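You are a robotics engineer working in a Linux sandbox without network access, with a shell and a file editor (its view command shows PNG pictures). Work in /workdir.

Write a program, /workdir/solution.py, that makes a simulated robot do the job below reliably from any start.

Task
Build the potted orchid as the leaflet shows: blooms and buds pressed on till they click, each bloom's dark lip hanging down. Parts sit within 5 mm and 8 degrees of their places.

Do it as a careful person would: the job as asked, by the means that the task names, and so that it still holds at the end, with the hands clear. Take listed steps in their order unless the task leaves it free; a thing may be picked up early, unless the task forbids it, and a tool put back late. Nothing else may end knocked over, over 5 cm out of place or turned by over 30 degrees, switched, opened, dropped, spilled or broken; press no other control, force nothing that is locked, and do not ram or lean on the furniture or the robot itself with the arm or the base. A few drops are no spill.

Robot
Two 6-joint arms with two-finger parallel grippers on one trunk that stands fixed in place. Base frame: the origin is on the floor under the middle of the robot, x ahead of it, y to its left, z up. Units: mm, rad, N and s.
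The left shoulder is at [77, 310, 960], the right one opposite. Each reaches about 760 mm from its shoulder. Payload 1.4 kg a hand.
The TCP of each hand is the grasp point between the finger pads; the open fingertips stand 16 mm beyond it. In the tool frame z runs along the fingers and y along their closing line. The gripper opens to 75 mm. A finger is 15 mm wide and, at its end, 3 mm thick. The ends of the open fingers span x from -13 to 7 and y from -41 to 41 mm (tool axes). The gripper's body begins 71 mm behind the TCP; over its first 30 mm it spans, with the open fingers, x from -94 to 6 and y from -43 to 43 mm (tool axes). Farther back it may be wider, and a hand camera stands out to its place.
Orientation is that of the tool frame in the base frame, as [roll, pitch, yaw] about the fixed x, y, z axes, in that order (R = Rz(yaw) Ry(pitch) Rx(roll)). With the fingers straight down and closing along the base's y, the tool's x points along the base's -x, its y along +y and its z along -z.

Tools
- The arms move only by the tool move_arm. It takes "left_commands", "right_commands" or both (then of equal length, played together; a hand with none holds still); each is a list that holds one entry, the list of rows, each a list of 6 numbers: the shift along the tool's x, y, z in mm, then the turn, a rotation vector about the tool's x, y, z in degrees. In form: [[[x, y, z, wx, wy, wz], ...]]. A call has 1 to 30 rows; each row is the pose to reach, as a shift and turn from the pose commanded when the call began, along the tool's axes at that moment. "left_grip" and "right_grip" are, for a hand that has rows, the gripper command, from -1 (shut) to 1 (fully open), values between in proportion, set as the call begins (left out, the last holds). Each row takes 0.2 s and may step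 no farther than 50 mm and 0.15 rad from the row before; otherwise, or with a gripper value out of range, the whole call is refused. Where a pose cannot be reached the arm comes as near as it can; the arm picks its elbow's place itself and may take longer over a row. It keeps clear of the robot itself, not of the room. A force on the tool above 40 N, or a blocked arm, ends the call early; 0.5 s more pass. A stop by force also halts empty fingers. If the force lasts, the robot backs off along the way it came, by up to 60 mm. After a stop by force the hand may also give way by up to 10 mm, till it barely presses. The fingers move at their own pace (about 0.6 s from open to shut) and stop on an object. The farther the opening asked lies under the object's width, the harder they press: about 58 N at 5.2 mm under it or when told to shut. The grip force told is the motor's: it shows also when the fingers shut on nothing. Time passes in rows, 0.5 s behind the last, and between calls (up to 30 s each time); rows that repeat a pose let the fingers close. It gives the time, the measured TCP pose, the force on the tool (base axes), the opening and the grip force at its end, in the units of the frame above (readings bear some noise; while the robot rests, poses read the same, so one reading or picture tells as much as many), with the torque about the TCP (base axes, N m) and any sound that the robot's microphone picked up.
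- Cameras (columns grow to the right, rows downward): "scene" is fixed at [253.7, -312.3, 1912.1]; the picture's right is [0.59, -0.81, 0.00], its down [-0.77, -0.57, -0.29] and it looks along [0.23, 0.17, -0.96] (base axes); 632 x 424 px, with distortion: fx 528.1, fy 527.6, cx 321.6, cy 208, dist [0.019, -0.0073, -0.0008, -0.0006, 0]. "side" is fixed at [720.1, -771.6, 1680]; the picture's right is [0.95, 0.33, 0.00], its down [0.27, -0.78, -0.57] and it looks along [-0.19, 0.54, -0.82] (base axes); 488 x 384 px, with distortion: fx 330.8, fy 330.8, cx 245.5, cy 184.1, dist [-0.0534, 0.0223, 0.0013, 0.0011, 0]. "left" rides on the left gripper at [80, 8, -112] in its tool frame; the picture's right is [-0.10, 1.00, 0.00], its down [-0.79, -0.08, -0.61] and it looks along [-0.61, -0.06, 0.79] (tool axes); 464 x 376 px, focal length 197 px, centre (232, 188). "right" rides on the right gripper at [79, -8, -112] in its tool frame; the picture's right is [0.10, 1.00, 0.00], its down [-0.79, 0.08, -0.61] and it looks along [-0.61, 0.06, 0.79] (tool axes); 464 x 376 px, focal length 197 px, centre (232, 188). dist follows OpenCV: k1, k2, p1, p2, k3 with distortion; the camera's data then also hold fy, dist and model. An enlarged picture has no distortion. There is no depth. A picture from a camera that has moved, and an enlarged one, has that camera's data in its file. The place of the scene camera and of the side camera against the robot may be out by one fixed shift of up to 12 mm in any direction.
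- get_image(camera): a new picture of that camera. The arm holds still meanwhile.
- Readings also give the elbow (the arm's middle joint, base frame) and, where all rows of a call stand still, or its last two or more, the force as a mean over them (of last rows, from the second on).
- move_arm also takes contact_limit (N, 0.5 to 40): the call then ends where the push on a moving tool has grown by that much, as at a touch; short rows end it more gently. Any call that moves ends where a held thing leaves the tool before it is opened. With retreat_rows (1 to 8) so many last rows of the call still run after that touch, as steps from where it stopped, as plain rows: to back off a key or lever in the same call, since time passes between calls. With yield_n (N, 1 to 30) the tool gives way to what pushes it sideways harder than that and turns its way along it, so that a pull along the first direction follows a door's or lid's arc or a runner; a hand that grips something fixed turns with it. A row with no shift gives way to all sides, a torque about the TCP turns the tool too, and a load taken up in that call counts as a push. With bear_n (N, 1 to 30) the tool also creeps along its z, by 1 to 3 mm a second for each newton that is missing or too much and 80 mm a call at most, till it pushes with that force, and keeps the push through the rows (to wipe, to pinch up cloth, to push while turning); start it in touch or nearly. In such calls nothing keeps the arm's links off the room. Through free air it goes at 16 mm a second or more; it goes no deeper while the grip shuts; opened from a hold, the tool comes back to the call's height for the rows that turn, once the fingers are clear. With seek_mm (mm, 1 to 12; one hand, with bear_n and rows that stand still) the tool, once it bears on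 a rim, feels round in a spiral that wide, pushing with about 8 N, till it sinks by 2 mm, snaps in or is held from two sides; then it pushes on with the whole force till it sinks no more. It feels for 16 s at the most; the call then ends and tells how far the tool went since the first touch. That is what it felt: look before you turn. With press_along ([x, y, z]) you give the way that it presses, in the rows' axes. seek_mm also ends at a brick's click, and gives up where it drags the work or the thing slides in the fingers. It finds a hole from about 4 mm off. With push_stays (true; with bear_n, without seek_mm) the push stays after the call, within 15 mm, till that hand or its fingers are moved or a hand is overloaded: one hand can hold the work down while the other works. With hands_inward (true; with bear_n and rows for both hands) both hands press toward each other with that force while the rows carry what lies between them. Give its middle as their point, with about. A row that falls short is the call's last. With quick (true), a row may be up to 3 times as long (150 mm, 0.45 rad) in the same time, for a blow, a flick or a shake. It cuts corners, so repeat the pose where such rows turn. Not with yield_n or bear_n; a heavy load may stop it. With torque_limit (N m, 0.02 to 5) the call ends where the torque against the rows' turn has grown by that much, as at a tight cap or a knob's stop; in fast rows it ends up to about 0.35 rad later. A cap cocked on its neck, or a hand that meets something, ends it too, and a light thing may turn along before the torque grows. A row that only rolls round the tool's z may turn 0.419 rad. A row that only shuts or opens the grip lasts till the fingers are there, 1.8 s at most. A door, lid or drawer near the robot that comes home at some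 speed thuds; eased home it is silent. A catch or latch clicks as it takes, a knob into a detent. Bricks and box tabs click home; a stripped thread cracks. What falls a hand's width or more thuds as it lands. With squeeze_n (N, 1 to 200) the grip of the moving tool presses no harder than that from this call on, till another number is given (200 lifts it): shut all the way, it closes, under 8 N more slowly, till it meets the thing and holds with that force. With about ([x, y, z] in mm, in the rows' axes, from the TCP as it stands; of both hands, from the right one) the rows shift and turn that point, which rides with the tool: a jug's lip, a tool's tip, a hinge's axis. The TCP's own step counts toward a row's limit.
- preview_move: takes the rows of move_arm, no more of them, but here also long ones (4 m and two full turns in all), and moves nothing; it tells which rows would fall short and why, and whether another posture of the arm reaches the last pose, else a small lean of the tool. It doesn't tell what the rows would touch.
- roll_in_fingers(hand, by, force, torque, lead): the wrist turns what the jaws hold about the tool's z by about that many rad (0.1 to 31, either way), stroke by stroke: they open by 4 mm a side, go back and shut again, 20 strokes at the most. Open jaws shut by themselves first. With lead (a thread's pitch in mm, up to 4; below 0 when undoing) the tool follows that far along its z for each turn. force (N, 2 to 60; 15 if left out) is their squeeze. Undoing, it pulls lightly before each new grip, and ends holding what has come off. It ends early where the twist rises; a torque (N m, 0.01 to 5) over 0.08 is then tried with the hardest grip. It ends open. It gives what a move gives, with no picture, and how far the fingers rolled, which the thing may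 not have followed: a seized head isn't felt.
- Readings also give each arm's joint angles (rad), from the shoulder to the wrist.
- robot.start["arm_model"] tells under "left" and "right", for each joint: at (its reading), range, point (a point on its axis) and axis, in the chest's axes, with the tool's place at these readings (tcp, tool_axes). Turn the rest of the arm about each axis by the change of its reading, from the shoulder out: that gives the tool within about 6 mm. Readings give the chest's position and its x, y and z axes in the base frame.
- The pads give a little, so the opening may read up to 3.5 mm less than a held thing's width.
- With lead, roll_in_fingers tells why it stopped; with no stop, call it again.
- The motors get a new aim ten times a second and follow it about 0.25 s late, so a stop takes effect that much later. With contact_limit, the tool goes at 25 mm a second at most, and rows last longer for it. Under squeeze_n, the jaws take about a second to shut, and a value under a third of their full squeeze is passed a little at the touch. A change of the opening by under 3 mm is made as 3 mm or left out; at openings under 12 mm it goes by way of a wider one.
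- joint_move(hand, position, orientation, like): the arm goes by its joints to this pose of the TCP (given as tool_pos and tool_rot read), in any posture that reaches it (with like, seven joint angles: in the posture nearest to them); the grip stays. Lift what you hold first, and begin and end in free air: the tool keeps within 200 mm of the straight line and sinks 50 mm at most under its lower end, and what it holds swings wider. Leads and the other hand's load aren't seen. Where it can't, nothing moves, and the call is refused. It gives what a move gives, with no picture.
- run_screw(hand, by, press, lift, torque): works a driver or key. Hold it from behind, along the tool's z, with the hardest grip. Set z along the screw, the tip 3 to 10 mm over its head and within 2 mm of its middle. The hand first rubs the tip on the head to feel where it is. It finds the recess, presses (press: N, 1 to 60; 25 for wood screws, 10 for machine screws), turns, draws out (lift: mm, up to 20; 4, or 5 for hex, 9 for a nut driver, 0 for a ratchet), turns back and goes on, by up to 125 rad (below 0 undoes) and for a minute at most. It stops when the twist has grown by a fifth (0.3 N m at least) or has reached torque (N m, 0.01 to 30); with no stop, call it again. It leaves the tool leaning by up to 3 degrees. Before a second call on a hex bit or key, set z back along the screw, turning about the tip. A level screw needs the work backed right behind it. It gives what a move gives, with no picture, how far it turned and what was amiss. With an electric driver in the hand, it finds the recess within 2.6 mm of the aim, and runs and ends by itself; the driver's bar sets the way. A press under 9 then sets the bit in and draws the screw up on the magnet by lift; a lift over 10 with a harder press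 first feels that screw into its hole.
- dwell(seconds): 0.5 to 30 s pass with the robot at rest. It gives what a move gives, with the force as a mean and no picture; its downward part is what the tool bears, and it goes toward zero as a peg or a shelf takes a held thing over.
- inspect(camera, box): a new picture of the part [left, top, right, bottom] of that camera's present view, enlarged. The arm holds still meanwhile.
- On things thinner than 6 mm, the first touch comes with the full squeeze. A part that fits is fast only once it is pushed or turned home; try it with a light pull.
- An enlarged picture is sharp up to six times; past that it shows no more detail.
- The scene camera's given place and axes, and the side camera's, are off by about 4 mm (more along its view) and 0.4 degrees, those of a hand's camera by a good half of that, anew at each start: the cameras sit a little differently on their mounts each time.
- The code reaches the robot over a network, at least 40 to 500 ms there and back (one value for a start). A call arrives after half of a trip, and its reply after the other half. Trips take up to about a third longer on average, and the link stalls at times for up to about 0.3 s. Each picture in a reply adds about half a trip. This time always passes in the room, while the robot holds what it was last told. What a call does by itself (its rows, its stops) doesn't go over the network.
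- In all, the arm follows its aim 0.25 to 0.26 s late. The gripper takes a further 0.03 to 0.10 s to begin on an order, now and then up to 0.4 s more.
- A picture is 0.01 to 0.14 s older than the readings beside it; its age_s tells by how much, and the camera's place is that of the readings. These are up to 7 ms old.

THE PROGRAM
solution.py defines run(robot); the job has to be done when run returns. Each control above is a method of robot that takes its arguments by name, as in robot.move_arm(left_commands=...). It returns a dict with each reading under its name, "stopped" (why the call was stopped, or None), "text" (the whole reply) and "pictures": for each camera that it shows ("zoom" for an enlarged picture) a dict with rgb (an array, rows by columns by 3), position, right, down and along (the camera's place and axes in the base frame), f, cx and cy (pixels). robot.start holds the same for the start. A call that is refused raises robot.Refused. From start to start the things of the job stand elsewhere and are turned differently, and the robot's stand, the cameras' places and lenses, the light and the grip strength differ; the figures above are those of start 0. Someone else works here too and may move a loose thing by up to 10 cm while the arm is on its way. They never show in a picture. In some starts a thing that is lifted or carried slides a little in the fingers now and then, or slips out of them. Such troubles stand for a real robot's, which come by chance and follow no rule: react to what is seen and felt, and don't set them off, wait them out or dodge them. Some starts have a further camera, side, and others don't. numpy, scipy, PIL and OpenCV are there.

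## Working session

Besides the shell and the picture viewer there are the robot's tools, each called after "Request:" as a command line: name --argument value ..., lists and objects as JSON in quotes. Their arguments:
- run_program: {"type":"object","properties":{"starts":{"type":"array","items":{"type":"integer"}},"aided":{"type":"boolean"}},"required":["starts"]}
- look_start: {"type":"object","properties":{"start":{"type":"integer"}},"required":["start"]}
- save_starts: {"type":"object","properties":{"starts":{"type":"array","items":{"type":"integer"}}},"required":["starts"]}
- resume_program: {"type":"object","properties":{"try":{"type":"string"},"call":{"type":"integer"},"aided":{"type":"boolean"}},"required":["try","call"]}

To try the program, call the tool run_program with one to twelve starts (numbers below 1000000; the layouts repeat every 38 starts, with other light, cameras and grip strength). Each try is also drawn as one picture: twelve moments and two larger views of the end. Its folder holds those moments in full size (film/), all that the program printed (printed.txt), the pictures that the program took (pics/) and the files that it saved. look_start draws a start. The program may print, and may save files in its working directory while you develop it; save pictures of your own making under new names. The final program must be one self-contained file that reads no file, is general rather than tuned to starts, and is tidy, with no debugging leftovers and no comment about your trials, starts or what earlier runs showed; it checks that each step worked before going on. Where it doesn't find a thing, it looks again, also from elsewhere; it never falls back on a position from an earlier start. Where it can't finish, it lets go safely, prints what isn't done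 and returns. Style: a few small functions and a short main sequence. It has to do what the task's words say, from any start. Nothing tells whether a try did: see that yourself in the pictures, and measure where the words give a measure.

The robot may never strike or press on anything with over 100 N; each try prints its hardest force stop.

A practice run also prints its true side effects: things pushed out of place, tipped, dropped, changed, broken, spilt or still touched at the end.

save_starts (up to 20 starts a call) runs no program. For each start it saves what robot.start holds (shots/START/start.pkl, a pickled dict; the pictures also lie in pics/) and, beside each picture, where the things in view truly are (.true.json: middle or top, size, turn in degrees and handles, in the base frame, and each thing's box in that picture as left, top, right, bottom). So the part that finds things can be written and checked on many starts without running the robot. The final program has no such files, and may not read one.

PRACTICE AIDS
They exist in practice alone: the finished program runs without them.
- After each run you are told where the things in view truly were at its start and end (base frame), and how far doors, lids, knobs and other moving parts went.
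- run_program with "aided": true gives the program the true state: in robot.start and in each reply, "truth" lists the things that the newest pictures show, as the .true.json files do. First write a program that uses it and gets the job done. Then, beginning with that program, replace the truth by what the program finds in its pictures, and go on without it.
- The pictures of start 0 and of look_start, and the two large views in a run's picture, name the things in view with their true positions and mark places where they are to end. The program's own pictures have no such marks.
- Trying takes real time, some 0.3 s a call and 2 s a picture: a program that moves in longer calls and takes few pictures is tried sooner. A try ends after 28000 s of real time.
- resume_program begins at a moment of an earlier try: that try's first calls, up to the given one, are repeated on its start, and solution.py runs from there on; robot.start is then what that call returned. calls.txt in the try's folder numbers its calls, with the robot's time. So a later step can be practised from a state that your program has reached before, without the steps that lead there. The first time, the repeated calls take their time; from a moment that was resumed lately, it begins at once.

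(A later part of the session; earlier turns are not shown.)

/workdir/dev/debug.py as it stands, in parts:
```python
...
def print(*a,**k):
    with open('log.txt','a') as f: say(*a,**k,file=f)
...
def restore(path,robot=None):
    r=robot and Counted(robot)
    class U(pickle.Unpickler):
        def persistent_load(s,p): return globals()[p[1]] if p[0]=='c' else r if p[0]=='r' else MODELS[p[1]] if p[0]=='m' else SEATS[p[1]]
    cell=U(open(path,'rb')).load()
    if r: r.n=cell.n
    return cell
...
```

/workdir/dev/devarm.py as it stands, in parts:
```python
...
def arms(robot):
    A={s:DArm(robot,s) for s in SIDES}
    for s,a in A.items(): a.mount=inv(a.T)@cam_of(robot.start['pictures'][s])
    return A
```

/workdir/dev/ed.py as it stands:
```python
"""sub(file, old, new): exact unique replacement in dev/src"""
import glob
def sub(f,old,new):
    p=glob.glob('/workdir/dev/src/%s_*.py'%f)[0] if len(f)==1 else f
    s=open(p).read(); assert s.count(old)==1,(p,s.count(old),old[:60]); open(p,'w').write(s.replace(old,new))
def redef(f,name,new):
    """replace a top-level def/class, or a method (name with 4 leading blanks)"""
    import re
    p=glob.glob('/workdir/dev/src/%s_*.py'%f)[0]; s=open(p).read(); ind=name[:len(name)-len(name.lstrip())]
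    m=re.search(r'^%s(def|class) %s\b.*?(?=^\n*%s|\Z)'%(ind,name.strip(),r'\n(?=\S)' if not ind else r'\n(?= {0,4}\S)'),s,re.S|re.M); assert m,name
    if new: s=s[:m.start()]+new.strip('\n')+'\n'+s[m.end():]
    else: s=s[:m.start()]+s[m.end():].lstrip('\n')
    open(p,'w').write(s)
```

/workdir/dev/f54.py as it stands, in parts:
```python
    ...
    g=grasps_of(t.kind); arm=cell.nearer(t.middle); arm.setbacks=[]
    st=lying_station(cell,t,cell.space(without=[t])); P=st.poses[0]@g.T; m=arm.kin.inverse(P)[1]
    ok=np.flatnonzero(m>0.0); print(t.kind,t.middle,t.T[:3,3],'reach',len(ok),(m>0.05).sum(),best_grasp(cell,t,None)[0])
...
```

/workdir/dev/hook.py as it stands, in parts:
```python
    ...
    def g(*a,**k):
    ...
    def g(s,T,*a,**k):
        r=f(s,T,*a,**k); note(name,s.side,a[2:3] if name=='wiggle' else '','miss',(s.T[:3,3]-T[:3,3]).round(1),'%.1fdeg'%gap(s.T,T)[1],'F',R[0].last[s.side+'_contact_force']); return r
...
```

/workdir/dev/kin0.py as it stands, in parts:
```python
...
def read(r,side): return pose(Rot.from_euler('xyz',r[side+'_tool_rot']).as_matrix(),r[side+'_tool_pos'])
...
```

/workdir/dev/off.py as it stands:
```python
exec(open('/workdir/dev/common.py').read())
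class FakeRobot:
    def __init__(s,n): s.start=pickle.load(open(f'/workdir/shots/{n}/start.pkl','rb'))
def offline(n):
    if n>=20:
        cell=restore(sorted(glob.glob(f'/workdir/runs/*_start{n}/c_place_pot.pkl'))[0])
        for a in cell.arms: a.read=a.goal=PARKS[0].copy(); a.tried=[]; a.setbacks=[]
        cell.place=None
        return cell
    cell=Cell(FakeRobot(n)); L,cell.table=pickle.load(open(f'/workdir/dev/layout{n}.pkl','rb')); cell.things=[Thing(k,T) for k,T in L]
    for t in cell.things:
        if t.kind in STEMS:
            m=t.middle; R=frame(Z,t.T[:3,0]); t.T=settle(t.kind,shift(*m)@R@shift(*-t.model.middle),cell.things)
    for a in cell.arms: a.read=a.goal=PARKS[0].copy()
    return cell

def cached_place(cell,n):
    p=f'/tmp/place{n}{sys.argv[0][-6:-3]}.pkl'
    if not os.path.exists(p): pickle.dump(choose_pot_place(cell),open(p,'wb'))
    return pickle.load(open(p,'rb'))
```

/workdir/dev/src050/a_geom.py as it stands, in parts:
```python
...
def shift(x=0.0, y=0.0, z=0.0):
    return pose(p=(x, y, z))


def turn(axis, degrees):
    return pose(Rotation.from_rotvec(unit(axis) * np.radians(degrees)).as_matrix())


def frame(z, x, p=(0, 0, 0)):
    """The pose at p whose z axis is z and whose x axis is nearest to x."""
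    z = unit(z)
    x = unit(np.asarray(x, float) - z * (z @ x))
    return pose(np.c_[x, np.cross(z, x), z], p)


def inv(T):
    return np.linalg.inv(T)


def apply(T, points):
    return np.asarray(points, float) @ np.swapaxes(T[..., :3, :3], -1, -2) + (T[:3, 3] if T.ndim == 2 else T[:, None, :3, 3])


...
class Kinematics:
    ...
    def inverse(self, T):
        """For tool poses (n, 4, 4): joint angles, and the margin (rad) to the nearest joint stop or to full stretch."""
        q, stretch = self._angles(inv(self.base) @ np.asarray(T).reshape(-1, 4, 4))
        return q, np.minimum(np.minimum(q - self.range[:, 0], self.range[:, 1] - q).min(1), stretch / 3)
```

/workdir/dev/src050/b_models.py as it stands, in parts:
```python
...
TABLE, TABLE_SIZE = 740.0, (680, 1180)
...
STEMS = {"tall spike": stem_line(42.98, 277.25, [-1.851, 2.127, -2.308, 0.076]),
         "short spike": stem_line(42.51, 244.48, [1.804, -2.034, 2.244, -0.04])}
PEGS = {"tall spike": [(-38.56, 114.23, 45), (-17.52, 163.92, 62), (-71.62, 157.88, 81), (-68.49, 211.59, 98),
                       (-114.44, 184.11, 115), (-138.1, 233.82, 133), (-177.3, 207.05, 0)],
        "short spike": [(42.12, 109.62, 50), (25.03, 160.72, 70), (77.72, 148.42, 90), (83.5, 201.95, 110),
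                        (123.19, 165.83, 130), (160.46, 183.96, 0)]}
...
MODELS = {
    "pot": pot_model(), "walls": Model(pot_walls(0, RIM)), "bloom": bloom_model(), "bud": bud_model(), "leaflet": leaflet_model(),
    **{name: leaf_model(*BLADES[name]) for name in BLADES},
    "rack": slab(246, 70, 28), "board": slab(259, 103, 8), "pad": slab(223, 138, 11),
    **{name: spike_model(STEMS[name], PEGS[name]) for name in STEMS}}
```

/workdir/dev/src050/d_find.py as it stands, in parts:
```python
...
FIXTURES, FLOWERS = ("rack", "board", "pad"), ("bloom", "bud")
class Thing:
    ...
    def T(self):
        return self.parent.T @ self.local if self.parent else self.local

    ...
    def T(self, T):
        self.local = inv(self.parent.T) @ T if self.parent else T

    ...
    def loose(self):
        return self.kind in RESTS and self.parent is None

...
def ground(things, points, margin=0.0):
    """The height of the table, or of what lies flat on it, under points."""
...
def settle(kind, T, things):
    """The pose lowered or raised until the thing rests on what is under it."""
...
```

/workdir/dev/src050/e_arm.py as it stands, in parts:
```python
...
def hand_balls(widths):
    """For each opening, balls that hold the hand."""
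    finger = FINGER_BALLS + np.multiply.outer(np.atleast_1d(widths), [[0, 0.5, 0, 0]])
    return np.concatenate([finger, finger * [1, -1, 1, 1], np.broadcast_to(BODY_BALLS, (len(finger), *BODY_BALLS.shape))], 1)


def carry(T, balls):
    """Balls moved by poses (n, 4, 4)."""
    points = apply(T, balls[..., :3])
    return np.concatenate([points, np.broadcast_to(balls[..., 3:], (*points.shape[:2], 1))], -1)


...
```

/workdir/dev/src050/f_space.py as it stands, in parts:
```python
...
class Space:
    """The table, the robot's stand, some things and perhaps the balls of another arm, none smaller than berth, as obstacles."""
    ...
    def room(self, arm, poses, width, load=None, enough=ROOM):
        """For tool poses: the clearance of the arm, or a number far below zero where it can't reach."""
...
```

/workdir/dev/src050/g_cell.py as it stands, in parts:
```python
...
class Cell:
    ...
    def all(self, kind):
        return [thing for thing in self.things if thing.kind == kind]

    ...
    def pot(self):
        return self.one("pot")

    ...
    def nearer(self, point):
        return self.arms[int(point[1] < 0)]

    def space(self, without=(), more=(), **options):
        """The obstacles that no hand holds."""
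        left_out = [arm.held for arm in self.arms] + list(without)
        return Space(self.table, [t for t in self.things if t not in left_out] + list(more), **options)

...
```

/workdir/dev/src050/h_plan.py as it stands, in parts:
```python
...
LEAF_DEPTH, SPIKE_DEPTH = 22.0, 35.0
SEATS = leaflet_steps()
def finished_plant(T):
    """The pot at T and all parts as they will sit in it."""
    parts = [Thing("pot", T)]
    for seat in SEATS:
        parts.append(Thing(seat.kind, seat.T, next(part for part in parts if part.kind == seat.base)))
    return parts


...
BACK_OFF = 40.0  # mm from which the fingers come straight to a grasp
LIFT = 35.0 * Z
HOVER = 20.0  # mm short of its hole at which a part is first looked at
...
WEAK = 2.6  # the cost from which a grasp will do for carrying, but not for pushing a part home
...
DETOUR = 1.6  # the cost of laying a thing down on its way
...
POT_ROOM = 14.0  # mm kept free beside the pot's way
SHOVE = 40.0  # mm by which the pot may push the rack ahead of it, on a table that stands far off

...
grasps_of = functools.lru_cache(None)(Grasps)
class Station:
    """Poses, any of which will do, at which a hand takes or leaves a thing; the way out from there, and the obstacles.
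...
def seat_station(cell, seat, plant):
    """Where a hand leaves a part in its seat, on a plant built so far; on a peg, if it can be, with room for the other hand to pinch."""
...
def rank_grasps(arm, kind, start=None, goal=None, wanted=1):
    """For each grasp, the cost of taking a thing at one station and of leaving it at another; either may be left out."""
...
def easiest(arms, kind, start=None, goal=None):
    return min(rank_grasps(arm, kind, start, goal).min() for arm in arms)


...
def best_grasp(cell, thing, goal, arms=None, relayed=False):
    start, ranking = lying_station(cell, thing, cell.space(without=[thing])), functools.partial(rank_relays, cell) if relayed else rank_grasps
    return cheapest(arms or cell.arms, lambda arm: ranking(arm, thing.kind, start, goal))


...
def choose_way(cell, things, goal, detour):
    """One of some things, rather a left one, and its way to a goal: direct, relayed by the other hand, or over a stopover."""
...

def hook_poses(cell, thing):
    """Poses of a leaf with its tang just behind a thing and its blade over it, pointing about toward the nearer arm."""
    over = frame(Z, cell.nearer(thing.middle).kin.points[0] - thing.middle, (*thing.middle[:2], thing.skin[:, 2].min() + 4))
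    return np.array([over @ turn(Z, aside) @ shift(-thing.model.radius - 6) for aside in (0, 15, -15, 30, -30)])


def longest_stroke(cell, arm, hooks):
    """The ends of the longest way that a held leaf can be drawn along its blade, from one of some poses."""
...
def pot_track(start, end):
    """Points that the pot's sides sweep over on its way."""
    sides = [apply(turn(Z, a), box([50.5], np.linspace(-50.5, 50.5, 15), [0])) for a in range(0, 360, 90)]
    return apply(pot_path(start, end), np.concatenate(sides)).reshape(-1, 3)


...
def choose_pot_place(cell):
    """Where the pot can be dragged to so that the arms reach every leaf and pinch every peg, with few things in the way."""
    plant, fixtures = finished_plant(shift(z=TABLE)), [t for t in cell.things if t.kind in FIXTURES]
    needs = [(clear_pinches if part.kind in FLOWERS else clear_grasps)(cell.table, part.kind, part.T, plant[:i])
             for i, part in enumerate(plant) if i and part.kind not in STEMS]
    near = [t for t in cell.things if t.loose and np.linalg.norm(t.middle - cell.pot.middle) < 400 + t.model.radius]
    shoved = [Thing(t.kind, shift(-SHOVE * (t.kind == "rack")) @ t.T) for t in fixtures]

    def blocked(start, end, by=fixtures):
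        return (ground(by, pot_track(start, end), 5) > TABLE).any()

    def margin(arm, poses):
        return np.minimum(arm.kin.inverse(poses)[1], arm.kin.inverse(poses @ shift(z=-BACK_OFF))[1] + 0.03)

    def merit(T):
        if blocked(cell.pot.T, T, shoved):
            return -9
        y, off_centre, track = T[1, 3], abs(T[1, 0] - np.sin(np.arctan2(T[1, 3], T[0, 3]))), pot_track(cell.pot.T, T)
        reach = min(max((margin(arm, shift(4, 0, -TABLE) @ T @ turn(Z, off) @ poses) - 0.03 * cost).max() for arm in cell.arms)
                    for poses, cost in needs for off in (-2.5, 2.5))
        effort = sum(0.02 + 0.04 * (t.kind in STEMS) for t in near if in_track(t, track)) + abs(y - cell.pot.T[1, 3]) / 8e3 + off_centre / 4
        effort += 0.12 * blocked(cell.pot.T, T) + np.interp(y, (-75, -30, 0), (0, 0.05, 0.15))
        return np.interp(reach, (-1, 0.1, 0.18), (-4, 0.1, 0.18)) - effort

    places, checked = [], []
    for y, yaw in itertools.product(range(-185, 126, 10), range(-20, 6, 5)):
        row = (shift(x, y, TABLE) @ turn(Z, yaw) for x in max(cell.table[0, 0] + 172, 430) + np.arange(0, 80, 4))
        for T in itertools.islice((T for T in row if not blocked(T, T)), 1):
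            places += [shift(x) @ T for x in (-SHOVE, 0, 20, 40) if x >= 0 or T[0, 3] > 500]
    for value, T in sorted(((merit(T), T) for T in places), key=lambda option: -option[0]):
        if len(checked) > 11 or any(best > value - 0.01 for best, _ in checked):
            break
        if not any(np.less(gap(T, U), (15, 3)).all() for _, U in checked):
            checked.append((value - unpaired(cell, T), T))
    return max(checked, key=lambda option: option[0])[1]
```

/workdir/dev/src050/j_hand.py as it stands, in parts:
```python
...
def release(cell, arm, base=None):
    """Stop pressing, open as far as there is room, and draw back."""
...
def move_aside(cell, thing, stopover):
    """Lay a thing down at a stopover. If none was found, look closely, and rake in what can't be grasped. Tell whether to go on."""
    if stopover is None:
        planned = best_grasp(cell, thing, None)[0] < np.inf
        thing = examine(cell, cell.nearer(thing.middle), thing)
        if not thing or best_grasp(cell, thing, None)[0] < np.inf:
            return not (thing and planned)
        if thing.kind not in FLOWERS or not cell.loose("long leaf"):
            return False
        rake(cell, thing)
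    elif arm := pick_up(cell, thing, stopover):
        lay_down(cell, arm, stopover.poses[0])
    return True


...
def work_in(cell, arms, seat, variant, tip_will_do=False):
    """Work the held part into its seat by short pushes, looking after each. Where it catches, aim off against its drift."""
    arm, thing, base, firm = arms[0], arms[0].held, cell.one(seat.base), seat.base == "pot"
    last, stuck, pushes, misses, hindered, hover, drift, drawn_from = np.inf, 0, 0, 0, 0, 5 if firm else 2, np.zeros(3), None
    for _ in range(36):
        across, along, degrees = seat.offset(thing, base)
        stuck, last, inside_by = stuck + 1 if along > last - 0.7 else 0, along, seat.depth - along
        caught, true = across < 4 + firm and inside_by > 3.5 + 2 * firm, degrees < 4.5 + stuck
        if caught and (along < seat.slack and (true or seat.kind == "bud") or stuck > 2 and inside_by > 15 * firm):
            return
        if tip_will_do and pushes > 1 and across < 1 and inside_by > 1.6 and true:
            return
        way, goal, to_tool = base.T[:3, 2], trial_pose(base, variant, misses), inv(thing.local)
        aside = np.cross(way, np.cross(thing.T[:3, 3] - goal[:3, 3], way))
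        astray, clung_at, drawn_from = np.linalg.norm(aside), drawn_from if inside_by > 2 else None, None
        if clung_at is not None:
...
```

View /workdir/runs/050_start68/film.png

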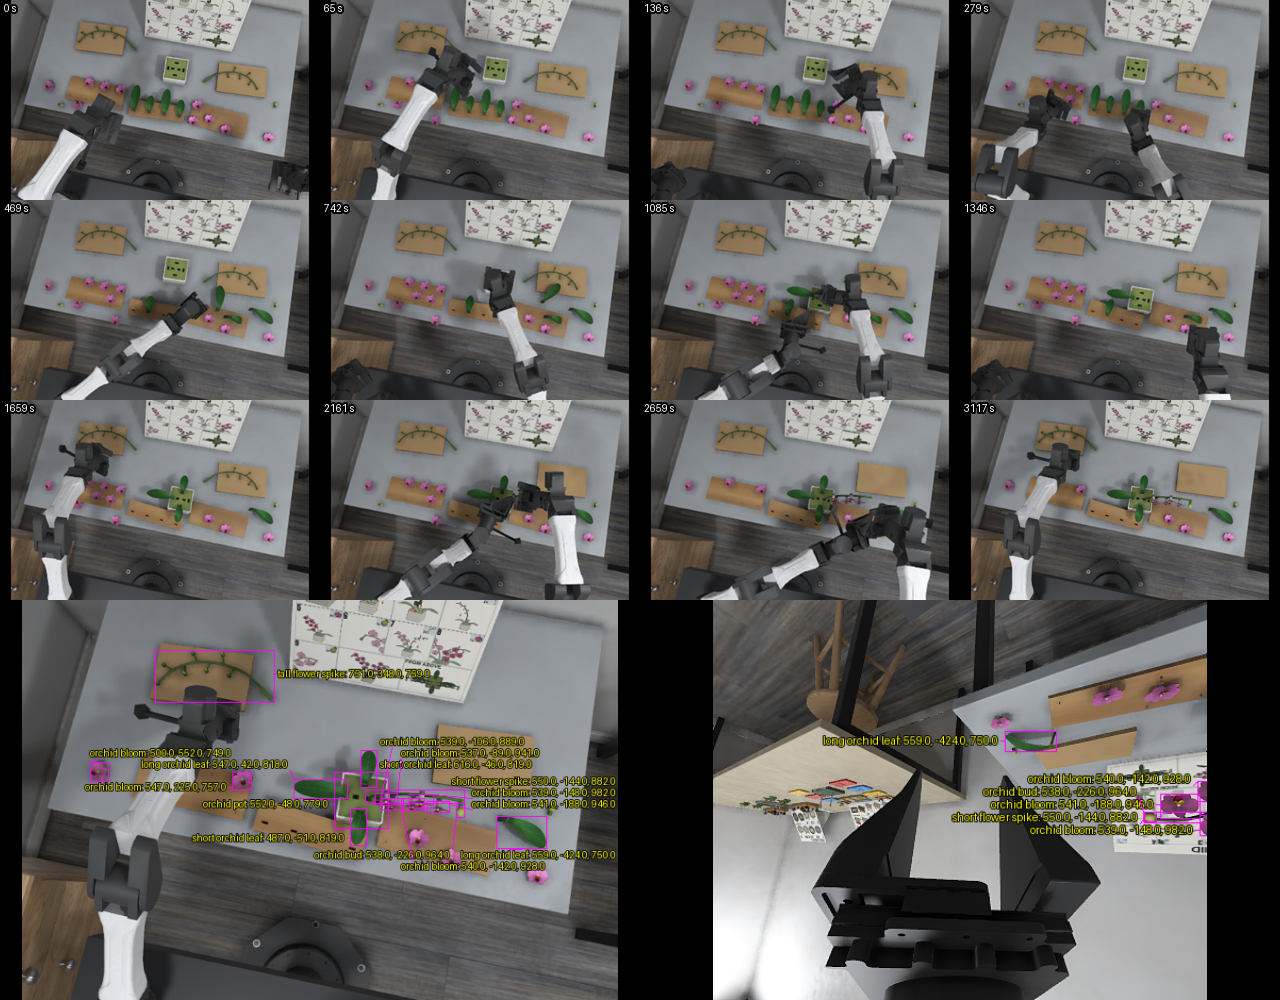

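```bash
cd /workdir && export OMP_NUM_THREADS=1 OPENBLAS_NUM_THREADS=1; grep -n "class Kinematics" -A62 dev/src/*.py | cut -d- -f3- | sed -n '1,64p'; cat dev/f50.py; cat > dev/f55.py <<'EOF'
exec(open('/workdir/dev/common.py').read())
cell=restore('runs/050_start68/c_build_step04.pkl'); arm=cell.arms[0]; sp=Space(cell.table,[])
for tilt in 45,50,55,60,65,70,75:
    out=[]
    for roll in 0,30,60,90,120,150,180,-90:
        r=np.arange(600,800,1.); P=np.array([shift(60+x,300,757)@turn(Y,180-tilt)@turn(Z,roll)@shift(z=-11.5) for x in r]); m=arm.kin.inverse(P)[1]
        b=carry(P[:1],hand_balls(24))[0]
        out.append((roll,int(r[m>0.05].max(initial=0)),int(r[m>0.005].max(initial=0)),int((b[:,2]-b[:,3]).min()-740)))
    print(tilt,out)
t=cell.all('tall spike')[0]
print(apply(t.T,STEMS[t.kind][::12]).round().tolist(),[apply(t.T,np.array([x,y,0])).round().tolist() for x,y,_ in PEGS[t.kind]])
print(MODELS['pad'].vertices.max(0),MODELS['board'].vertices.max(0))
EOF
python dev/f55.py
```

```text
dev/src/a_geom.py:86:class Kinematics:
    """One arm: a turntable, three parallel joints and a wrist whose last two axes meet."""

    JOINTS = [0, 1, 3, 4, 5, 6]

    def __init__(self, start, side):
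        model, chest = start["arm_model"][side], np.array(start["chest position"])
        self.at = np.array(model["at"])[self.JOINTS]
        self.range = np.array(model["range"])[self.JOINTS]
        self.points = np.array(model["point"])[self.JOINTS] + chest
        self.axes = unit(np.array(model["axis"])[self.JOINTS])
        tool_axes = Rotation.from_matrix(np.array(model["tool_axes"]).T).as_matrix()
        self.tool = pose(tool_axes, np.array(model["tcp"]) + chest)
        p, a = self.points, self.axes
        wrist = p[4] + a[4] * ((p[5] - p[4]) @ a[4])
        self.wrist_in_tool = apply(inv(self.tool), wrist)
        ahead = np.cross(a[1], Z)
        plane = [complex((v - p[0]) @ ahead, v[2]) for v in (p[1], p[2], p[3], wrist)]
        self.shoulder, self.links = plane[0], np.diff(plane)
        self.base, self.offset = np.eye(4), np.zeros(6)
        self.offset = self.at - self._angles(self.tool[None])[0][0]

    def chain(self, q):
        """For joint angles (n, 6): the tool poses, and each joint's point and axis."""
        q = np.atleast_2d(q)
        T = np.tile(self.base, (len(q), 1, 1))
        points, axes = [], []
        for i in range(6):
            points.append(T[:, :3, :3] @ self.points[i] + T[:, :3, 3])
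            axes.append(T[:, :3, :3] @ self.axes[i])
            step = np.tile(np.eye(4), (len(q), 1, 1))
            step[:, :3, :3] = Rotation.from_rotvec(np.outer(q[:, i] - self.at[i], self.axes[i])).as_matrix()
            step[:, :3, 3] = self.points[i] - step[:, :3, :3] @ self.points[i]
            T = T @ step
        return T @ self.tool, np.stack(points, 1), np.stack(axes, 1)

    def forward(self, q):
        return self.chain(q)[0][0]

    def _angles(self, T):
        w = T[:, :3, :3] @ self.wrist_in_tool + T[:, :3, 3]
        flat = (w[:, 0] - self.points[0, 0]) + 1j * (w[:, 1] - self.points[0, 1])
        heading = np.angle(flat)
        ahead = np.c_[np.cos(heading), np.sin(heading), 0 * heading]
        left = np.cross(Z, ahead)
        z = T[:, :3, 2]
        pitch = np.arctan2(z[:, 2], np.sum(z * ahead, 1))
        lean = np.arcsin(np.clip(np.sum(z * left, 1), -1, 1))
        up = Z * np.cos(pitch)[:, None] - ahead * np.sin(pitch)[:, None]
        roll = np.arctan2(np.sum(T[:, :3, 1] * up, 1), -np.sum(T[:, :3, 0] * up, 1))
        l1, l2, l3 = np.abs(self.links)
        d = np.abs(flat) + 1j * w[:, 2] - l3 * np.exp(1j * pitch) - self.shoulder
        cosine = (np.abs(d) ** 2 - l1 ** 2 - l2 ** 2) / (2 * l1 * l2)
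        bend = np.arccos(np.clip(cosine, -1, 1))
        upper = np.angle(d) + np.arctan2(l2 * np.sin(bend), l1 + l2 * np.cos(bend))
        a, hand = self.axes, self.tool[:3, 2]
        q = np.c_[heading * np.sign(a[0, 2]), -upper, bend, wrap(upper - bend - pitch),
                  lean * np.sign(np.cross(a[4], hand) @ a[3]), roll * np.sign(a[5] @ hand)]
        return q + self.offset, np.where(np.abs(cosine) < 1, bend - 0.15, -0.15 - (np.abs(cosine) - 1))

    def inverse(self, T):
        """For tool poses (n, 4, 4): joint angles, and the margin (rad) to the nearest joint stop or to full stretch."""
        q, stretch = self._angles(inv(self.base) @ np.asarray(T).reshape(-1, 4, 4))
exec(open('/workdir/dev/off.py').read())
for n in range(33):
    try: cell=offline(n)
    except Exception as e: print(n,'none'); continue
    print(n,' '.join('%s r%.0f c%.1f'%(t.kind[0],np.linalg.norm((t.middle-cell.nearer(t.middle).kin.points[0])[:2]),best_grasp(cell,t,None)[0]) for t in cell.things if 'f' in t.kind[-1] or t.kind=='bud'),flush=True)
45 [(0, 667, 671, 10), (30, 670, 674, 5), (60, 680, 684, 3), (90, 694, 698, 3), (120, 0, 713, 3), (150, 0, 0, -7), (180, 0, 0, -4), (-90, 696, 700, 3)]
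50 [(0, 684, 688, 10), (30, 687, 691, 5), (60, 695, 699, 2), (90, 707, 711, 3), (120, 0, 724, -2), (150, 0, 0, -16), (180, 0, 0, -14), (-90, 709, 713, 3)]
55 [(0, 700, 704, 4), (30, 702, 706, 4), (60, 709, 713, 2), (90, 719, 723, 2), (120, 0, 733, -10), (150, 0, 0, -26), (180, 0, 0, -23), (-90, 721, 725, 2)]
60 [(0, 713, 717, -9), (30, 715, 719, -2), (60, 720, 724, 1), (90, 728, 732, 2), (120, 0, 739, -18), (150, 0, 0, -35), (180, 0, 0, -32), (-90, 730, 734, 2)]
65 [(0, 725, 729, -23), (30, 726, 730, -16), (60, 729, 733, 1), (90, 734, 738, 1), (120, 0, 743, -27), (150, 0, 0, -44), (180, 0, 0, -41), (-90, 736, 740, 1)]
70 [(0, 734, 738, -37), (30, 734, 738, -29), (60, 735, 740, -2), (90, 738, 742, -1), (120, 0, 744, -35), (150, 0, 0, -53), (180, 0, 0, -50), (-90, 739, 744, -1)]
75 [(0, 740, 745, -50), (30, 740, 744, -42), (60, 739, 743, -14), (90, 738, 742, -8), (120, 0, 605, -43), (150, 0, 0, -61), (180, 0, 0, -58), (-90, 740, 744, -8)]
[[784.0, 244.0, 754.0], [797.0, 261.0, 754.0], [807.0, 279.0, 754.0], [815.0, 298.0, 754.0], [820.0, 318.0, 754.0], [822.0, 339.0, 754.0], [823.0, 360.0, 754.0], [821.0, 380.0, 754.0], [817.0, 401.0, 754.0], [810.0, 420.0, 754.0], [800.0, 439.0, 754.0], [787.0, 455.0, 754.0], [771.0, 469.0, 754.0], [753.0, 478.0, 754.0]] [[798.0, 324.0, 754.0], [845.0, 350.0, 754.0], [799.0, 379.0, 754.0], [835.0, 419.0, 754.0], [781.0, 426.0, 754.0], [794.0, 480.0, 754.0], [746.0, 483.0, 754.0]]
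[ 69.  111.5  11. ] [ 51.5 129.5   8. ]
```

```bash
cd /workdir && export OMP_NUM_THREADS=1 OPENBLAS_NUM_THREADS=1; sed -n 196,232p runs/050_start68/log.txt | cut -c1-150; cat > dev/f56.py <<'EOF'
exec(open('/workdir/dev/common.py').read())
yaw=lambda T: round(np.degrees(np.arctan2(T[1,0],T[0,0])),1)
for k in 'c_clear_away','c_build_step01':
    cell=restore(f'runs/050_start68/{k}.pkl'); print(k,cell.place[:3,3],yaw(cell.place),cell.pot.T[:3,3],yaw(cell.pot.T))
    for a in cell.arms: a.setbacks=[]; a.tried=[]
    print([[round(easiest([a],s.kind,goal=seat_station(cell,s,finished_plant(cell.pot.T)[:i+1])),1) for a in cell.arms] for i,s in enumerate(SEATS[:5])])
s=SEATS[1]; g=grasps_of(s.kind); P=cell.pot.T@s.T@g.T; st=seat_station(cell,s,cell.plant)
for arm in cell.arms:
    q,m=arm.kin.inverse(P); ok=np.flatnonzero((m>0.0)&(g.cost<WEAK))
    rooms=np.array([st.space.room(arm,shift(*o*st.away)@P[ok]@shift(z=-b),g.release[ok],enough=l+4)-l for o,b,l in((0, 0, -2.6), (0, BACK_OFF, 4), (1, 0, 2), (0, 4, 0), (0, 18, 1.5), (0.5, 0, 1))]).T
    print(arm.side,len(ok))
    for i in np.argsort(-rooms.clip(-3,0).sum(1)-m[ok])[:5]: print('  ',P[ok[i]][:3,3].round(),P[ok[i]][:3,2],q[ok[i]],'w',g.width[ok[i]],'m',m[ok[i]].round(3),rooms[i].round(1))
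print(arm.kin.range.T)
EOF
python dev/f56.py
```

```text
CHECKPOINT c_build_step00 call 327 t 877 pics 102 cpu 249 real 1031
[327|877] build_step #0 long leaf
 [327|877] examine right long leaf@[ 644 -258  749] T[ 593. -223.  774.]
  [331|897] locate True long leaf 0.76 [-1.9 -2.8  5.4 -0.7 -1.1  0.5]
 [331|897] grasp right long leaf@[ 642 -259  757] 197
  [334|903] approach right  miss [-0.4 -0.3 -0.3] 0.2deg F [-7.2, -2.1, 2.7]
  [335|905] enter right  miss [-0.7  0.9 -0.2] 0.1deg F [-9.2, -1.0, 2.8]
  [337|908] shut right 35 N width 13.2
  [337|908] take right long leaf tcp in thing [-9.1  1.3 37.5] z [ 0.87  0.   -0.5 ] y [-0.  1. -0.] tilt 48
 [337|908] lift right
 [338|911] check_hold right
  [339|911] locate True long leaf 0.77 [-1.3 -0.  -0.5 -0.1  4.   0.2]
 [340|918] put_in right #0 long leaf
  [340|918] watch left 0.6 False
   [342|930] -> True cpu 1.1
  [344|930] locate True pot 0.91 [-1.3  0.5 -1.4  0.   0.1  0.1] long leaf 0.75 [ 1.8 -0.1  0.  -0.4 -2.6  0.9]
  [344|930]    offset 3.9 38.5 2.6deg [ 3.4  1.9 38.5 -0.2 -2.4  1. ]
  [347|939] approach right  miss [ 1.2 -0.   1.7] 0.2deg F [-0.2, -1.1, 2.9]
  [349|939] locate True pot 0.88 [-0.1 -0.1  0.1 -0.   0.   0.3] long leaf 0.69 [ 0.2  0.3 -0.1  1.  -0.6  0.8]
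  [349|939]    offset 1.3 28.3 1.4deg [ 0.1 -1.3 28.3  1.  -0.6  0.7]
  [350|946] wiggle right (0,) miss [1.  0.3 5.1] 0.5deg F [9.3, 0.8, -1.4]
  [352|946] locate True pot 0.85 [ 0.5  0.2  1.3  0.  -0.  -0.2] long leaf 0.63 [-0.3  0.1  0.8  0.2  0.7  0.7]
  [352|946]    offset 0.6 21.8 0.9deg [ 0.1 -0.6 21.8 -0.   0.4  0.8]
  [354|953] wiggle right (4.0,) miss [ 0.  -0.4 -6.8] 2.1deg F [-6.5, -0.3, -0.9]
  [356|953] locate True pot 0.79 [ 0.8 -1.1 -0.4 -0.   0.   0.4] long leaf 0.62 [ 0.1  0.   0.3 -0.2 -0.3  1. ]
  [356|953]    offset 0.5 10.6 1.9deg [-0.4  0.3 10.6 -0.7  1.7  0.5]
  [358|961] wiggle right (2.0,) miss [ 0.8 -0.5  6. ] 0.3deg F [-9.1, 0.5, -0.5]
  [360|961] locate True pot 0.80 [ 2.6 -1.1  0.4  0.  -0.  -0.1] long leaf 0.56 [-0.9 -0.4  1.  -0.3  0.9  0.9]
  [360|961]    offset 1.9 3.7 1.5deg [-0.3  1.9  3.7 -0.2  0.6  1.3]
  [362|968] wiggle right (2.0,) miss [-0.1  0.3  6.8] 0.6deg F [-4.8, 0.5, -1.5]
  [364|968] locate True pot 0.76 [ 2.   0.1  0.1 -0.   0.   0. ] long leaf 0.53 [-1.2 -0.3  0.8 -0.3  1.   1.3]
  [364|968]    offset 3.8 4.4 2.2deg [-0.9  3.7  4.4 -0.6  1.2  1.7]
  [366|976] wiggle right (5.0,) miss [-0.2  1.   6.4] 1.2deg F [-8.2, -0.4, -1.2]
  [368|976] locate True pot 0.74 [ 1.2  0.5  0.1  0.  -0.  -0.5] long leaf 0.52 [-1.4 -0.1  0.7  0.1  2.5  1.3]
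  [368|976]    offset 5.6 4.0 2.9deg [-1.2  5.4  4.   0.2  1.3  2.6]
  [372|983] locate True pot 0.91 [-5.7  0.2  0.1  0.   0.  -0. ] long leaf 0.69 [ 1.2  0.8 -3.3  0.8 -0.3 -1.8]
  [372|983]    offset 1.4 32.5 1.5deg [ 0.  -1.4 32.5  0.9  1.   0.8]
c_clear_away [556.02 -35.   740.  ] 0.0 [558.98 -35.29 740.  ] 0.9
[[np.float64(inf), np.float64(1.2)], [np.float64(inf), np.float64(inf)], [np.float64(1.0), np.float64(0.7)], [np.float64(inf), np.float64(4.1)], [np.float64(0.6), np.float64(0.5)]]
c_build_step01 [556.02 -35.   740.  ] 0.0 [558.34 -35.38 740.55] 1.1
[[np.float64(inf), np.float64(1.2)], [np.float64(inf), np.float64(inf)], [np.float64(1.0), np.float64(0.7)], [np.float64(inf), np.float64(4.0)], [np.float64(0.6), np.float64(0.5)]]
left 174
   [559. -57. 834.] [ 0.02 -0.87 -0.5 ] [ 0.46  1.22  0.75  0.48  0.69 -0.77] w 14.0 m 0.119 [ -9.2  -3.    1.7  -8.9 -16.1 -16.4]
   [559. -58. 834.] [ 0.02 -0.87 -0.5 ] [ 0.46  1.23  0.74  0.49  0.69 -0.76] w 14.0 m 0.117 [ -9.6  -4.1   1.2  -9.5 -15.8 -16.7]
   [559. -60. 834.] [ 0.02 -0.87 -0.5 ] [ 0.46  1.23  0.73  0.49  0.69 -0.76] w 14.0 m 0.113 [ -9.9  -5.5   0.7  -9.9 -14.7 -17. ]
   [559. -57. 829.] [ 0.02 -0.81 -0.59] [ 0.48  1.34  0.48  0.73  0.78 -0.82] w 14.0 m 0.029 [ -96.4    4.  -101.   -99.   -10.8 -100. ]
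   [559. -57. 832.] [ 0.02 -0.81 -0.59] [ 0.48  1.34  0.47  0.74  0.78 -0.82] w 14.0 m 0.025 [ -96.4    4.  -101.   -99.    -8.  -100. ]
right 6
   [559. -68. 833.] [-0.01  0.5  -0.87] [ 0.32  1.15  0.66  1.16  1.07 -1.22] w 14.0 m 0.091 [   4.    4. -101.    4.    4.    4.]
   [559. -67. 831.] [-0.01  0.41 -0.91] [ 0.35  1.24  0.48  1.28  1.17 -1.2 ] w 14.0 m 0.03 [ -96.4 -103.  -101.   -99.  -100.5 -100. ]
   [559. -69. 834.] [-0.01  0.41 -0.91] [ 0.35  1.23  0.47  1.29  1.17 -1.2 ] w 14.0 m 0.028 [ -96.4 -103.  -101.   -99.  -100.5 -100. ]
   [559. -69. 835.] [-0.01  0.41 -0.91] [ 0.35  1.23  0.47  1.29  1.17 -1.21] w 14.0 m 0.026 [ -96.4 -103.  -101.   -99.  -100.5 -100. ]
   [559. -67. 834.] [-0.01  0.41 -0.91] [ 0.35  1.24  0.46  1.29  1.17 -1.2 ] w 14.0 m 0.023 [ -96.4 -103.  -101.   -99.  -100.5 -100. ]
[[-2.58 -1.53  0.03 -1.54  0.08 -2.02]
 [ 3.02  2.06  3.05  1.52  3.11  2.06]]
```

```bash
cd /workdir && export OMP_NUM_THREADS=1 OPENBLAS_NUM_THREADS=1; cat > dev/f57.py <<'EOF'
exec(open('/workdir/dev/off.py').read())
for n in map(int,sys.argv[1:]):
    try: cell=offline(n)
    except Exception as e: print(n,'none'); continue
    bad=['%s r%.0f c%.1f'%(t.kind,np.linalg.norm((t.middle-cell.nearer(t.middle).kin.points[0])[:2]),c) for t in cell.things if t.loose and (c:=best_grasp(cell,t,None)[0])>3.5]
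    print(n,'edge %.0f'%cell.table[0,0],'pot',cell.pot.T[:2,3].round(),bad,flush=True)
EOF
(python dev/f57.py $(seq 0 18) > /tmp/o1.txt 2>&1 &); python dev/f57.py $(seq 19 37) > /tmp/o2.txt 2>&1; sleep 5; cat /tmp/o1.txt /tmp/o2.txt
```

```text
0 edge 346 pot [633. -44.] []
1 edge 344 pot [620.  76.] ['bloom r688 cinf']
2 edge 256 pot [487.  -3.] []
3 edge 296 pot [576. -93.] []
4 edge 294 pot [593. 111.] []
5 edge 204 pot [473.  44.] []
6 edge 304 pot [594. -46.] []
7 edge 252 pot [577. -58.] []
8 edge 292 pot [595. -50.] []
9 edge 196 pot [506. -87.] ['short leaf r239 c6.6']
10 edge 208 pot [520.  22.] []
11 edge 308 pot [615.  48.] []
12 edge 250 pot [562.  36.] []
13 edge 254 pot [519.  26.] []
14 edge 308 pot [608. -60.] []
15 edge 336 pot [632.  76.] []
16 edge 252 pot [559. -73.] []
17 edge 248 pot [523.  44.] []
18 edge 256 pot [555. -23.] []
19 edge 252 pot [527.  58.] []
20 edge 344 pot [641.  14.] []
21 edge 392 pot [682.  33.] ['bloom r730 cinf', 'bud r404 c3.7']
22 edge 248 pot [579. -29.] []
23 edge 270 pot [552. -21.] []
24 edge 302 pot [615.   3.] []
25 edge 254 pot [582. -38.] []
26 edge 360 pot [656. -51.] []
27 edge 294 pot [595. 113.] []
28 edge 358 pot [ 724. -118.] []
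29 edge 236 pot [558. -87.] []
30 edge 408 pot [686.  -5.] ['tall spike r702 cinf']
31 edge 350 pot [655. -72.] ['bloom r700 cinf', 'bud r609 c4.2']
32 edge 310 pot [581. -12.] []
33 edge 356 pot [663. -96.] []
34 edge 350 pot [671.  60.] []
35 edge 260 pot [544. -48.] []
36 edge 312 pot [579. 106.] []
37 edge 352 pot [665. -61.] []
```

```bash
cd /workdir && export OMP_NUM_THREADS=1 OPENBLAS_NUM_THREADS=1; cat > dev/f58.py <<'EOF'
exec(open('/workdir/dev/common.py').read())
cell=restore('runs/050_start68/c_place_pot.pkl')
plant=finished_plant(shift(z=TABLE))
needs=[(i-1,(clear_pinches if part.kind in FLOWERS else clear_grasps)(cell.table, part.kind, part.T, plant[:i])) for i, part in enumerate(plant) if i and part.kind not in STEMS]
def margin(arm,poses,lift): return np.min([arm.kin.inverse(poses)[1],arm.kin.inverse(poses@shift(z=-BACK_OFF))[1]+0.03,arm.kin.inverse(shift(z=lift)@poses)[1]+0.03],0)
for x in 540,556:
  for yaw in -25,-20,-15,-10,-5,0,5,10:
    row=[]
    for y in range(-185,40,30):
        T=shift(x,y,TABLE)@turn(Z,yaw)
        r=[(min(max((margin(arm,shift(4,0,-TABLE)@T@turn(Z,off)@poses,41*(i<4))-0.03*cost).max() for arm in cell.arms) for off in(-2.5,2.5)),i) for i,(poses,cost) in needs]
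        row.append('%5.2f#%-2d'%min(r))
    print(x,'%3d'%yaw,' '.join(row))
EOF
python dev/f58.py
```

```text
540 -25  0.10#11  0.05#11 -0.06#11 -0.09#11 -0.12#11 -0.16#11 -0.15#11 -0.12#11
540 -20  0.11#11  0.07#11 -0.01#11 -0.08#11 -0.11#11 -0.15#11 -0.19#11 -0.20#11
540 -15  0.13#11  0.08#11  0.02#11 -0.08#11 -0.11#11 -0.14#11 -0.19#11 -0.22#11
540 -10  0.10#15  0.09#15  0.15#11  0.12#11 -0.06#11 -0.14#11 -0.18#11 -0.22#11
540  -5  0.05#17  0.06#17  0.03#15  0.13#15  0.10#13 -0.02#13 -0.07#13 -0.08#13
540   0  0.05#17  0.01#17 -0.01#17  0.02#17  0.05#15  0.08#1   0.02#1  -0.08#13
540   5 -0.04#13  0.01#17 -0.04#17 -0.14#17 -0.17#17 -0.03#17  0.02#1  -0.07#3 
540  10 -0.04#13 -0.12#13 -0.06#13 -0.14#17 -0.21#17 -0.21#17 -0.20#17 -0.17#15
556 -25 -0.00#11 -0.07#11 -0.10#11 -0.12#11 -0.16#11 -0.19#11 -0.17#11 -0.14#11
556 -20  0.03#11 -0.07#11 -0.09#11 -0.12#11 -0.15#11 -0.19#11 -0.20#11 -0.18#11
556 -15  0.10#11  0.01#11 -0.08#11 -0.11#11 -0.14#11 -0.18#11 -0.21#11 -0.24#11
556 -10  0.02#15  0.04#15  0.13#15  0.04#11 -0.14#11 -0.17#11 -0.21#11 -0.25#11
556  -5 -0.04#17 -0.02#15  0.03#15  0.11#17  0.09#1  -0.02#13 -0.08#13 -0.25#11
556   0 -0.04#17 -0.12#17 -0.20#17 -0.12#17 -0.01#15 -0.07#1  -0.09#1  -0.10#3 
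556   5 -0.21#13 -0.12#17 -0.20#17 -0.21#17 -0.21#17 -0.09#17 -0.09#1  -0.10#3 
556  10 -0.21#13 -0.20#13 -0.20#17 -0.21#17 -0.21#17 -0.19#17 -0.18#17 -0.18#15
```

```bash
cd /workdir && export OMP_NUM_THREADS=1 OPENBLAS_NUM_THREADS=1; cat > dev/f59.py <<'EOF'
exec(open('/workdir/dev/common.py').read())
yaw=lambda T: round(np.degrees(np.arctan2(T[1,0],T[0,0])),1)
V=MODELS['pot'].vertices; print(MODELS['rack'].vertices.max(0), np.abs(V[V[:,2]<1]).max(0), np.abs(V).max(0))
for run in ['050_start68']+[r.split('/')[1] for r in sorted(glob.glob('runs/*_start21'))]:
  for k in 'c_place_pot','c_clear_away','c_build_step12':
    try: cell=restore(f'runs/{run}/{k}.pkl')
    except Exception: continue
    print(run,k,[(t.kind,t.T[:2,3].round().tolist(),yaw(t.T)) for t in cell.things if t.kind in('rack','board','pot')], cell.place is not None and cell.place[:2,3])
EOF
python dev/f59.py
```

```text
[ 35. 123.  28.] [50.5 50.5  0. ] [50.5 50.5 79. ]
050_start68 c_place_pot [('pot', [687.0, 11.0], np.float64(2.5)), ('board', [524.0, 351.0], np.float64(-1.3)), ('board', [513.0, -222.0], np.float64(176.1)), ('rack', [497.0, 57.0], np.float64(3.3))] False
050_start68 c_clear_away [('board', [524.0, 351.0], np.float64(-1.3)), ('board', [513.0, -222.0], np.float64(176.1)), ('pot', [559.0, -35.0], np.float64(0.9)), ('rack', [477.0, 60.0], np.float64(174.6))] [556.02 -35.  ]
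050_start68 c_build_step12 [('board', [524.0, 351.0], np.float64(-1.3)), ('board', [513.0, -222.0], np.float64(176.1)), ('pot', [557.0, -36.0], np.float64(1.0)), ('rack', [477.0, 60.0], np.float64(174.6))] [556.02 -35.  ]Traceback (most recent call last):
  File "/workdir/dev/f59.py", line 8, in <module>
    print(run,k,[(t.kind,t.T[:2,3].round().tolist(),yaw(t.T)) for t in cell.things if t.kind in('rack','board','pot')], cell.place is not None and cell.place[:2,3])
                                                                                                                        ^^^^^^^^^^
AttributeError: 'Cell' object has no attribute 'place'. Did you mean: 'plant'?
```

```bash
cd /workdir && export OMP_NUM_THREADS=1 OPENBLAS_NUM_THREADS=1; cat > /tmp/e4.py <<'EOF'
import sys; sys.path.insert(0,'/workdir/dev')
from ed import *
redef('h','hook_poses','''def hook_poses(cell, thing):
    """Poses of a leaf with its tang just behind a thing, or a spike's root, and its blade over it, pointing about toward the nearer arm."""
    point = apply(thing.T, STEMS[thing.kind][0]) if thing.kind in STEMS else thing.middle
    height = ground(cell.things, point[None], 12)[0] + afloat(cell, thing) + 4
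    over = frame(Z, cell.nearer(point).kin.points[0] - point, (*point[:2], height)) @ np.array([turn(Z, aside) for aside in (0, 15, -15, 30, -30)])
    return np.array([T @ shift(x[np.abs(y) < 12].min() - 9) for T in over for x, y, _ in [apply(inv(T), thing.skin).T]])
''')
redef('h','lying_station','''def afloat(cell, thing):
    """How far a loose thing seems to float: so much lower than it reads is the arm there."""
    return np.clip((thing.T - settle(thing.kind, thing.T, cell.things))[2, 3], 0, 8) * thing.loose


def lying_station(cell, thing, space):
    """Where a hand takes a thing."""
    return Station(shift(z=-afloat(cell, thing)) @ thing.T, LIFT * thing.loose, space)
''')
sub('j','''        if thing.kind not in FLOWERS or not cell.loose("long leaf"):''','''        if thing.kind == "long leaf" or not cell.loose("long leaf"):''')
sub('j','''across < 4 + firm and inside_by > 3.5 + 2 * firm''','''across < 4 + firm + 3 * (inside_by > 14) and inside_by > 3.5 + 2 * firm''')
sub('h','''SHOVE = 40.0  # mm by which the pot may push the rack ahead of it, on a table that stands far off''','''SHOVE = 54.0  # mm by which the pot may push an end of the rack ahead of it, on a table that stands far off; less at the rack's middle''')
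sub('h','''            places += [shift(x) @ T for x in (-SHOVE, 0, 20, 40) if x >= 0 or T[0, 3] > 500]
''','''            shoves = [np.interp(abs(y - rack.T[1, 3]), (60, 90), (0.72, 1)) * SHOVE for rack in cell.all("rack") if T[0, 3] > 500]
            places += [shift(-x) @ T for x in (*shoves, 0, -20, -40)]
''')
sub('h','''    needs = [(clear_pinches if part.kind in FLOWERS else clear_grasps)(cell.table, part.kind, part.T, plant[:i])
''','''    needs = [(*(clear_pinches if part.kind in FLOWERS else clear_grasps)(cell.table, part.kind, part.T, plant[:i]), part.kind not in FLOWERS)
''')
sub('h','''    def margin(arm, poses):
        return np.minimum(arm.kin.inverse(poses)[1], arm.kin.inverse(poses @ shift(z=-BACK_OFF))[1] + 0.03)
''','''    def margin(arm, poses, from_above):
        ways = [poses @ shift(z=-BACK_OFF)] + [shift(z=LEAF_DEPTH + HOVER) @ poses] * from_above
        return np.min([arm.kin.inverse(poses)[1]] + [arm.kin.inverse(way)[1] + 0.03 for way in ways], 0)
''')
sub('h','''turn(Z, off) @ poses) - 0.03 * cost).max() for arm in cell.arms)
                    for poses, cost in needs''','''turn(Z, off) @ poses, from_above) - 0.03 * cost).max() for arm in cell.arms)
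                    for poses, cost, from_above in needs''')
EOF
python /tmp/e4.py; cat > dev/f60.py <<'EOF'
exec(open('/workdir/dev/off.py').read())
yaw=lambda T: round(np.degrees(np.arctan2(T[1,0],T[0,0])),1)
for n in map(int,sys.argv[1:]):
    cell=offline(n); t0=time.time()
    if cell.pot.T[0,0]<0: cell.pot.T=cell.pot.T@turn(Z,180)
    T=choose_pot_place(cell); t1=time.time()-t0; pickle.dump(T,open(f'/tmp/place{n}f11.pkl','wb'))
    out=[]
    for U in T,shift(6,4)@T@turn(Z,3),shift(6,-4)@T@turn(Z,-3):
        pl=finished_plant(U); order=[1,0,2,3] if U[1,3]>0 else [0,1,2,3]
        out.append([round(float(easiest(cell.arms,SEATS[i].kind,goal=seat_station(cell,SEATS[i],[pl[0]]+[pl[j+1] for j in order[:k]]))),1) for k,i in enumerate(order)])
    print(n,T[:2,3].round(),yaw(T),'shove'*any((ground([r],pot_track(cell.pot.T,T))>TABLE).any() for r in cell.all('rack')),round(t1),out,flush=True)
EOF
(python dev/f60.py 21 37 34 28 1 > /tmp/o1.txt 2>&1 &); python dev/f60.py 68 30 33 31 26; sleep 10; cat /tmp/o1.txt; cat dev/x20.py
```

```text
68 [542. -35.] 0.0 shove 65 [[0.9, 2.1, 0.7, 2.1], [1.2, 3.0, 0.7, 3.8], [0.8, 2.0, 0.7, 3.8]]
30 [544. -45.] 0.0 shove 50 [[1.0, 2.2, 0.7, 3.8], [1.3, inf, 0.7, 4.0], [0.9, 2.7, 0.7, 3.9]]
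33 [ 540. -105.] -10.0  156 [[0.6, 0.7, 0.7, 1.0], [0.6, 0.9, 0.7, 1.0], [0.6, 0.7, 0.7, 1.0]]
31 [ 485. -135.] -15.0 shove 106 [[0.6, 0.4, 0.7, 0.4], [0.6, 0.5, 0.7, 0.4], [0.6, 0.4, 0.7, 0.4]]
26 [ 540. -155.] -10.0  169 [[0.6, 0.7, 0.7, 0.7], [0.6, 0.9, 0.7, 0.9], [0.6, 0.7, 0.7, 0.8]]
21 [ 518. -115.] -10.0 shove 114 [[0.6, 0.9, 0.7, 1.1], [0.6, 1.1, 0.7, 1.2], [0.6, 0.9, 0.7, 1.2]]
37 [ 536. -105.] -10.0  146 [[0.6, 0.8, 0.7, 1.0], [0.6, 1.0, 0.7, 1.1], [0.6, 0.8, 0.7, 1.1]]
34 [497. -85.] -10.0 shove 56 [[0.6, 0.6, 0.6, 0.8], [0.6, 0.8, 0.6, 1.0], [0.6, 0.6, 0.6, 1.0]]
28 [ 538. -105.] -10.0  89 [[0.6, 0.8, 0.7, 1.0], [0.6, 1.0, 0.7, 1.1], [0.6, 0.8, 0.7, 1.1]]
1 [528. -85.] -10.0  95 [[0.6, 0.9, 0.7, 1.2], [0.6, 1.1, 0.7, 1.8], [0.6, 0.9, 0.7, 1.3]]


def go_on(cell):
    cell.place=pickle.load(open('/tmp/place21f11.pkl','rb'))
    LIMIT['troubles']=3
    attempt(cell,place_pot,tries=4); attempt(cell,clear_away,tries=2); checkpoint(cell,'c_placed')
def run(robot):
    cell=restore('/workdir/runs/042_start21/c_place_pot.pkl',robot)
    guarded(go_on,cell)
```

```bash
cd /workdir && export OMP_NUM_THREADS=1 OPENBLAS_NUM_THREADS=1; cat > /tmp/e5.py <<'EOF'
import sys; sys.path.insert(0,'/workdir/dev')
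from ed import *
sub('h','''            shoves = [np.interp(abs(y - rack.T[1, 3]), (60, 90), (0.72, 1)) * SHOVE for rack in cell.all("rack") if T[0, 3] > 500]
''','''            shoves = [np.clip(min(T[0, 3] - 540, 0.6 * abs(y - rack.T[1, 3])), 40, SHOVE) for rack in cell.all("rack") if T[0, 3] > 500]
''')
EOF
python /tmp/e5.py; cat > dev/f61.py <<'EOF'
exec(open('/workdir/dev/common.py').read())
for k in 'c_place_pot','c_clear_away':
    cell=restore(f'runs/050_start68/{k}.pkl'); t=cell.all('tall spike')[0]
    for a in cell.arms: a.setbacks=[]; a.tried=[]
    hooks=hook_poses(cell,t); print(hooks[:,:3,3].round().tolist(),afloat(cell,t))
    goal=Station(hooks, 50 * hooks[0, :3, 0], cell.space()); print([easiest([a],'long leaf',goal=goal) for a in cell.arms])
    th,way=choose_way(cell,cell.loose('long leaf'),goal,DETOUR); print(th.middle,way if isinstance(way,str) or way is None else way.poses[0][:3,3])
    c=rank_grasps(cell.arms[0],'long leaf',goal=goal,wanted=100); g=grasps_of('long leaf'); print(np.isfinite(c).sum(),sorted(set(g.width[np.isfinite(c)].round())))
T0=t.T
for deg in 5,10,15,20,25:
    p=np.array([800,420,0.]); t.T=shift(*p)@turn(Z,-deg)@shift(*-p)@T0
    print(deg,apply(t.T,STEMS[t.kind][0]).round(),best_grasp(cell,t,None)[0],best_grasp(cell,t,seat_station(cell,SEATS[4],finished_plant(cell.pot.T)[:5]))[0])
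EOF
python dev/f61.py
```

```text
[[804.0, 243.0, 744.0], [809.0, 249.0, 744.0], [799.0, 239.0, 744.0], [817.0, 260.0, 744.0], [796.0, 236.0, 744.0]] 0.0
[np.float64(3.097677603452904), np.float64(inf)]
[534.51 162.67 767.43] relayed
24 [np.float64(6.0), np.float64(38.0), np.float64(39.0), np.float64(40.0)]
[[804.0, 243.0, 744.0], [809.0, 249.0, 744.0], [799.0, 239.0, 744.0], [817.0, 260.0, 744.0], [796.0, 236.0, 744.0]] 0.0
[np.float64(3.136932944373094), np.float64(inf)]
[ 644.44 -257.51  749.49] relayed
36 [np.float64(6.0), np.float64(38.0), np.float64(39.0), np.float64(40.0)]
5 [769. 246. 754.] inf inf
10 [754. 250. 754.] 2.6385272206122306 inf
15 [739. 254. 754.] 3.214532962551393 inf
20 [725. 260. 754.] inf inf
25 [711. 267. 754.] 1.921102023493425 inf
```

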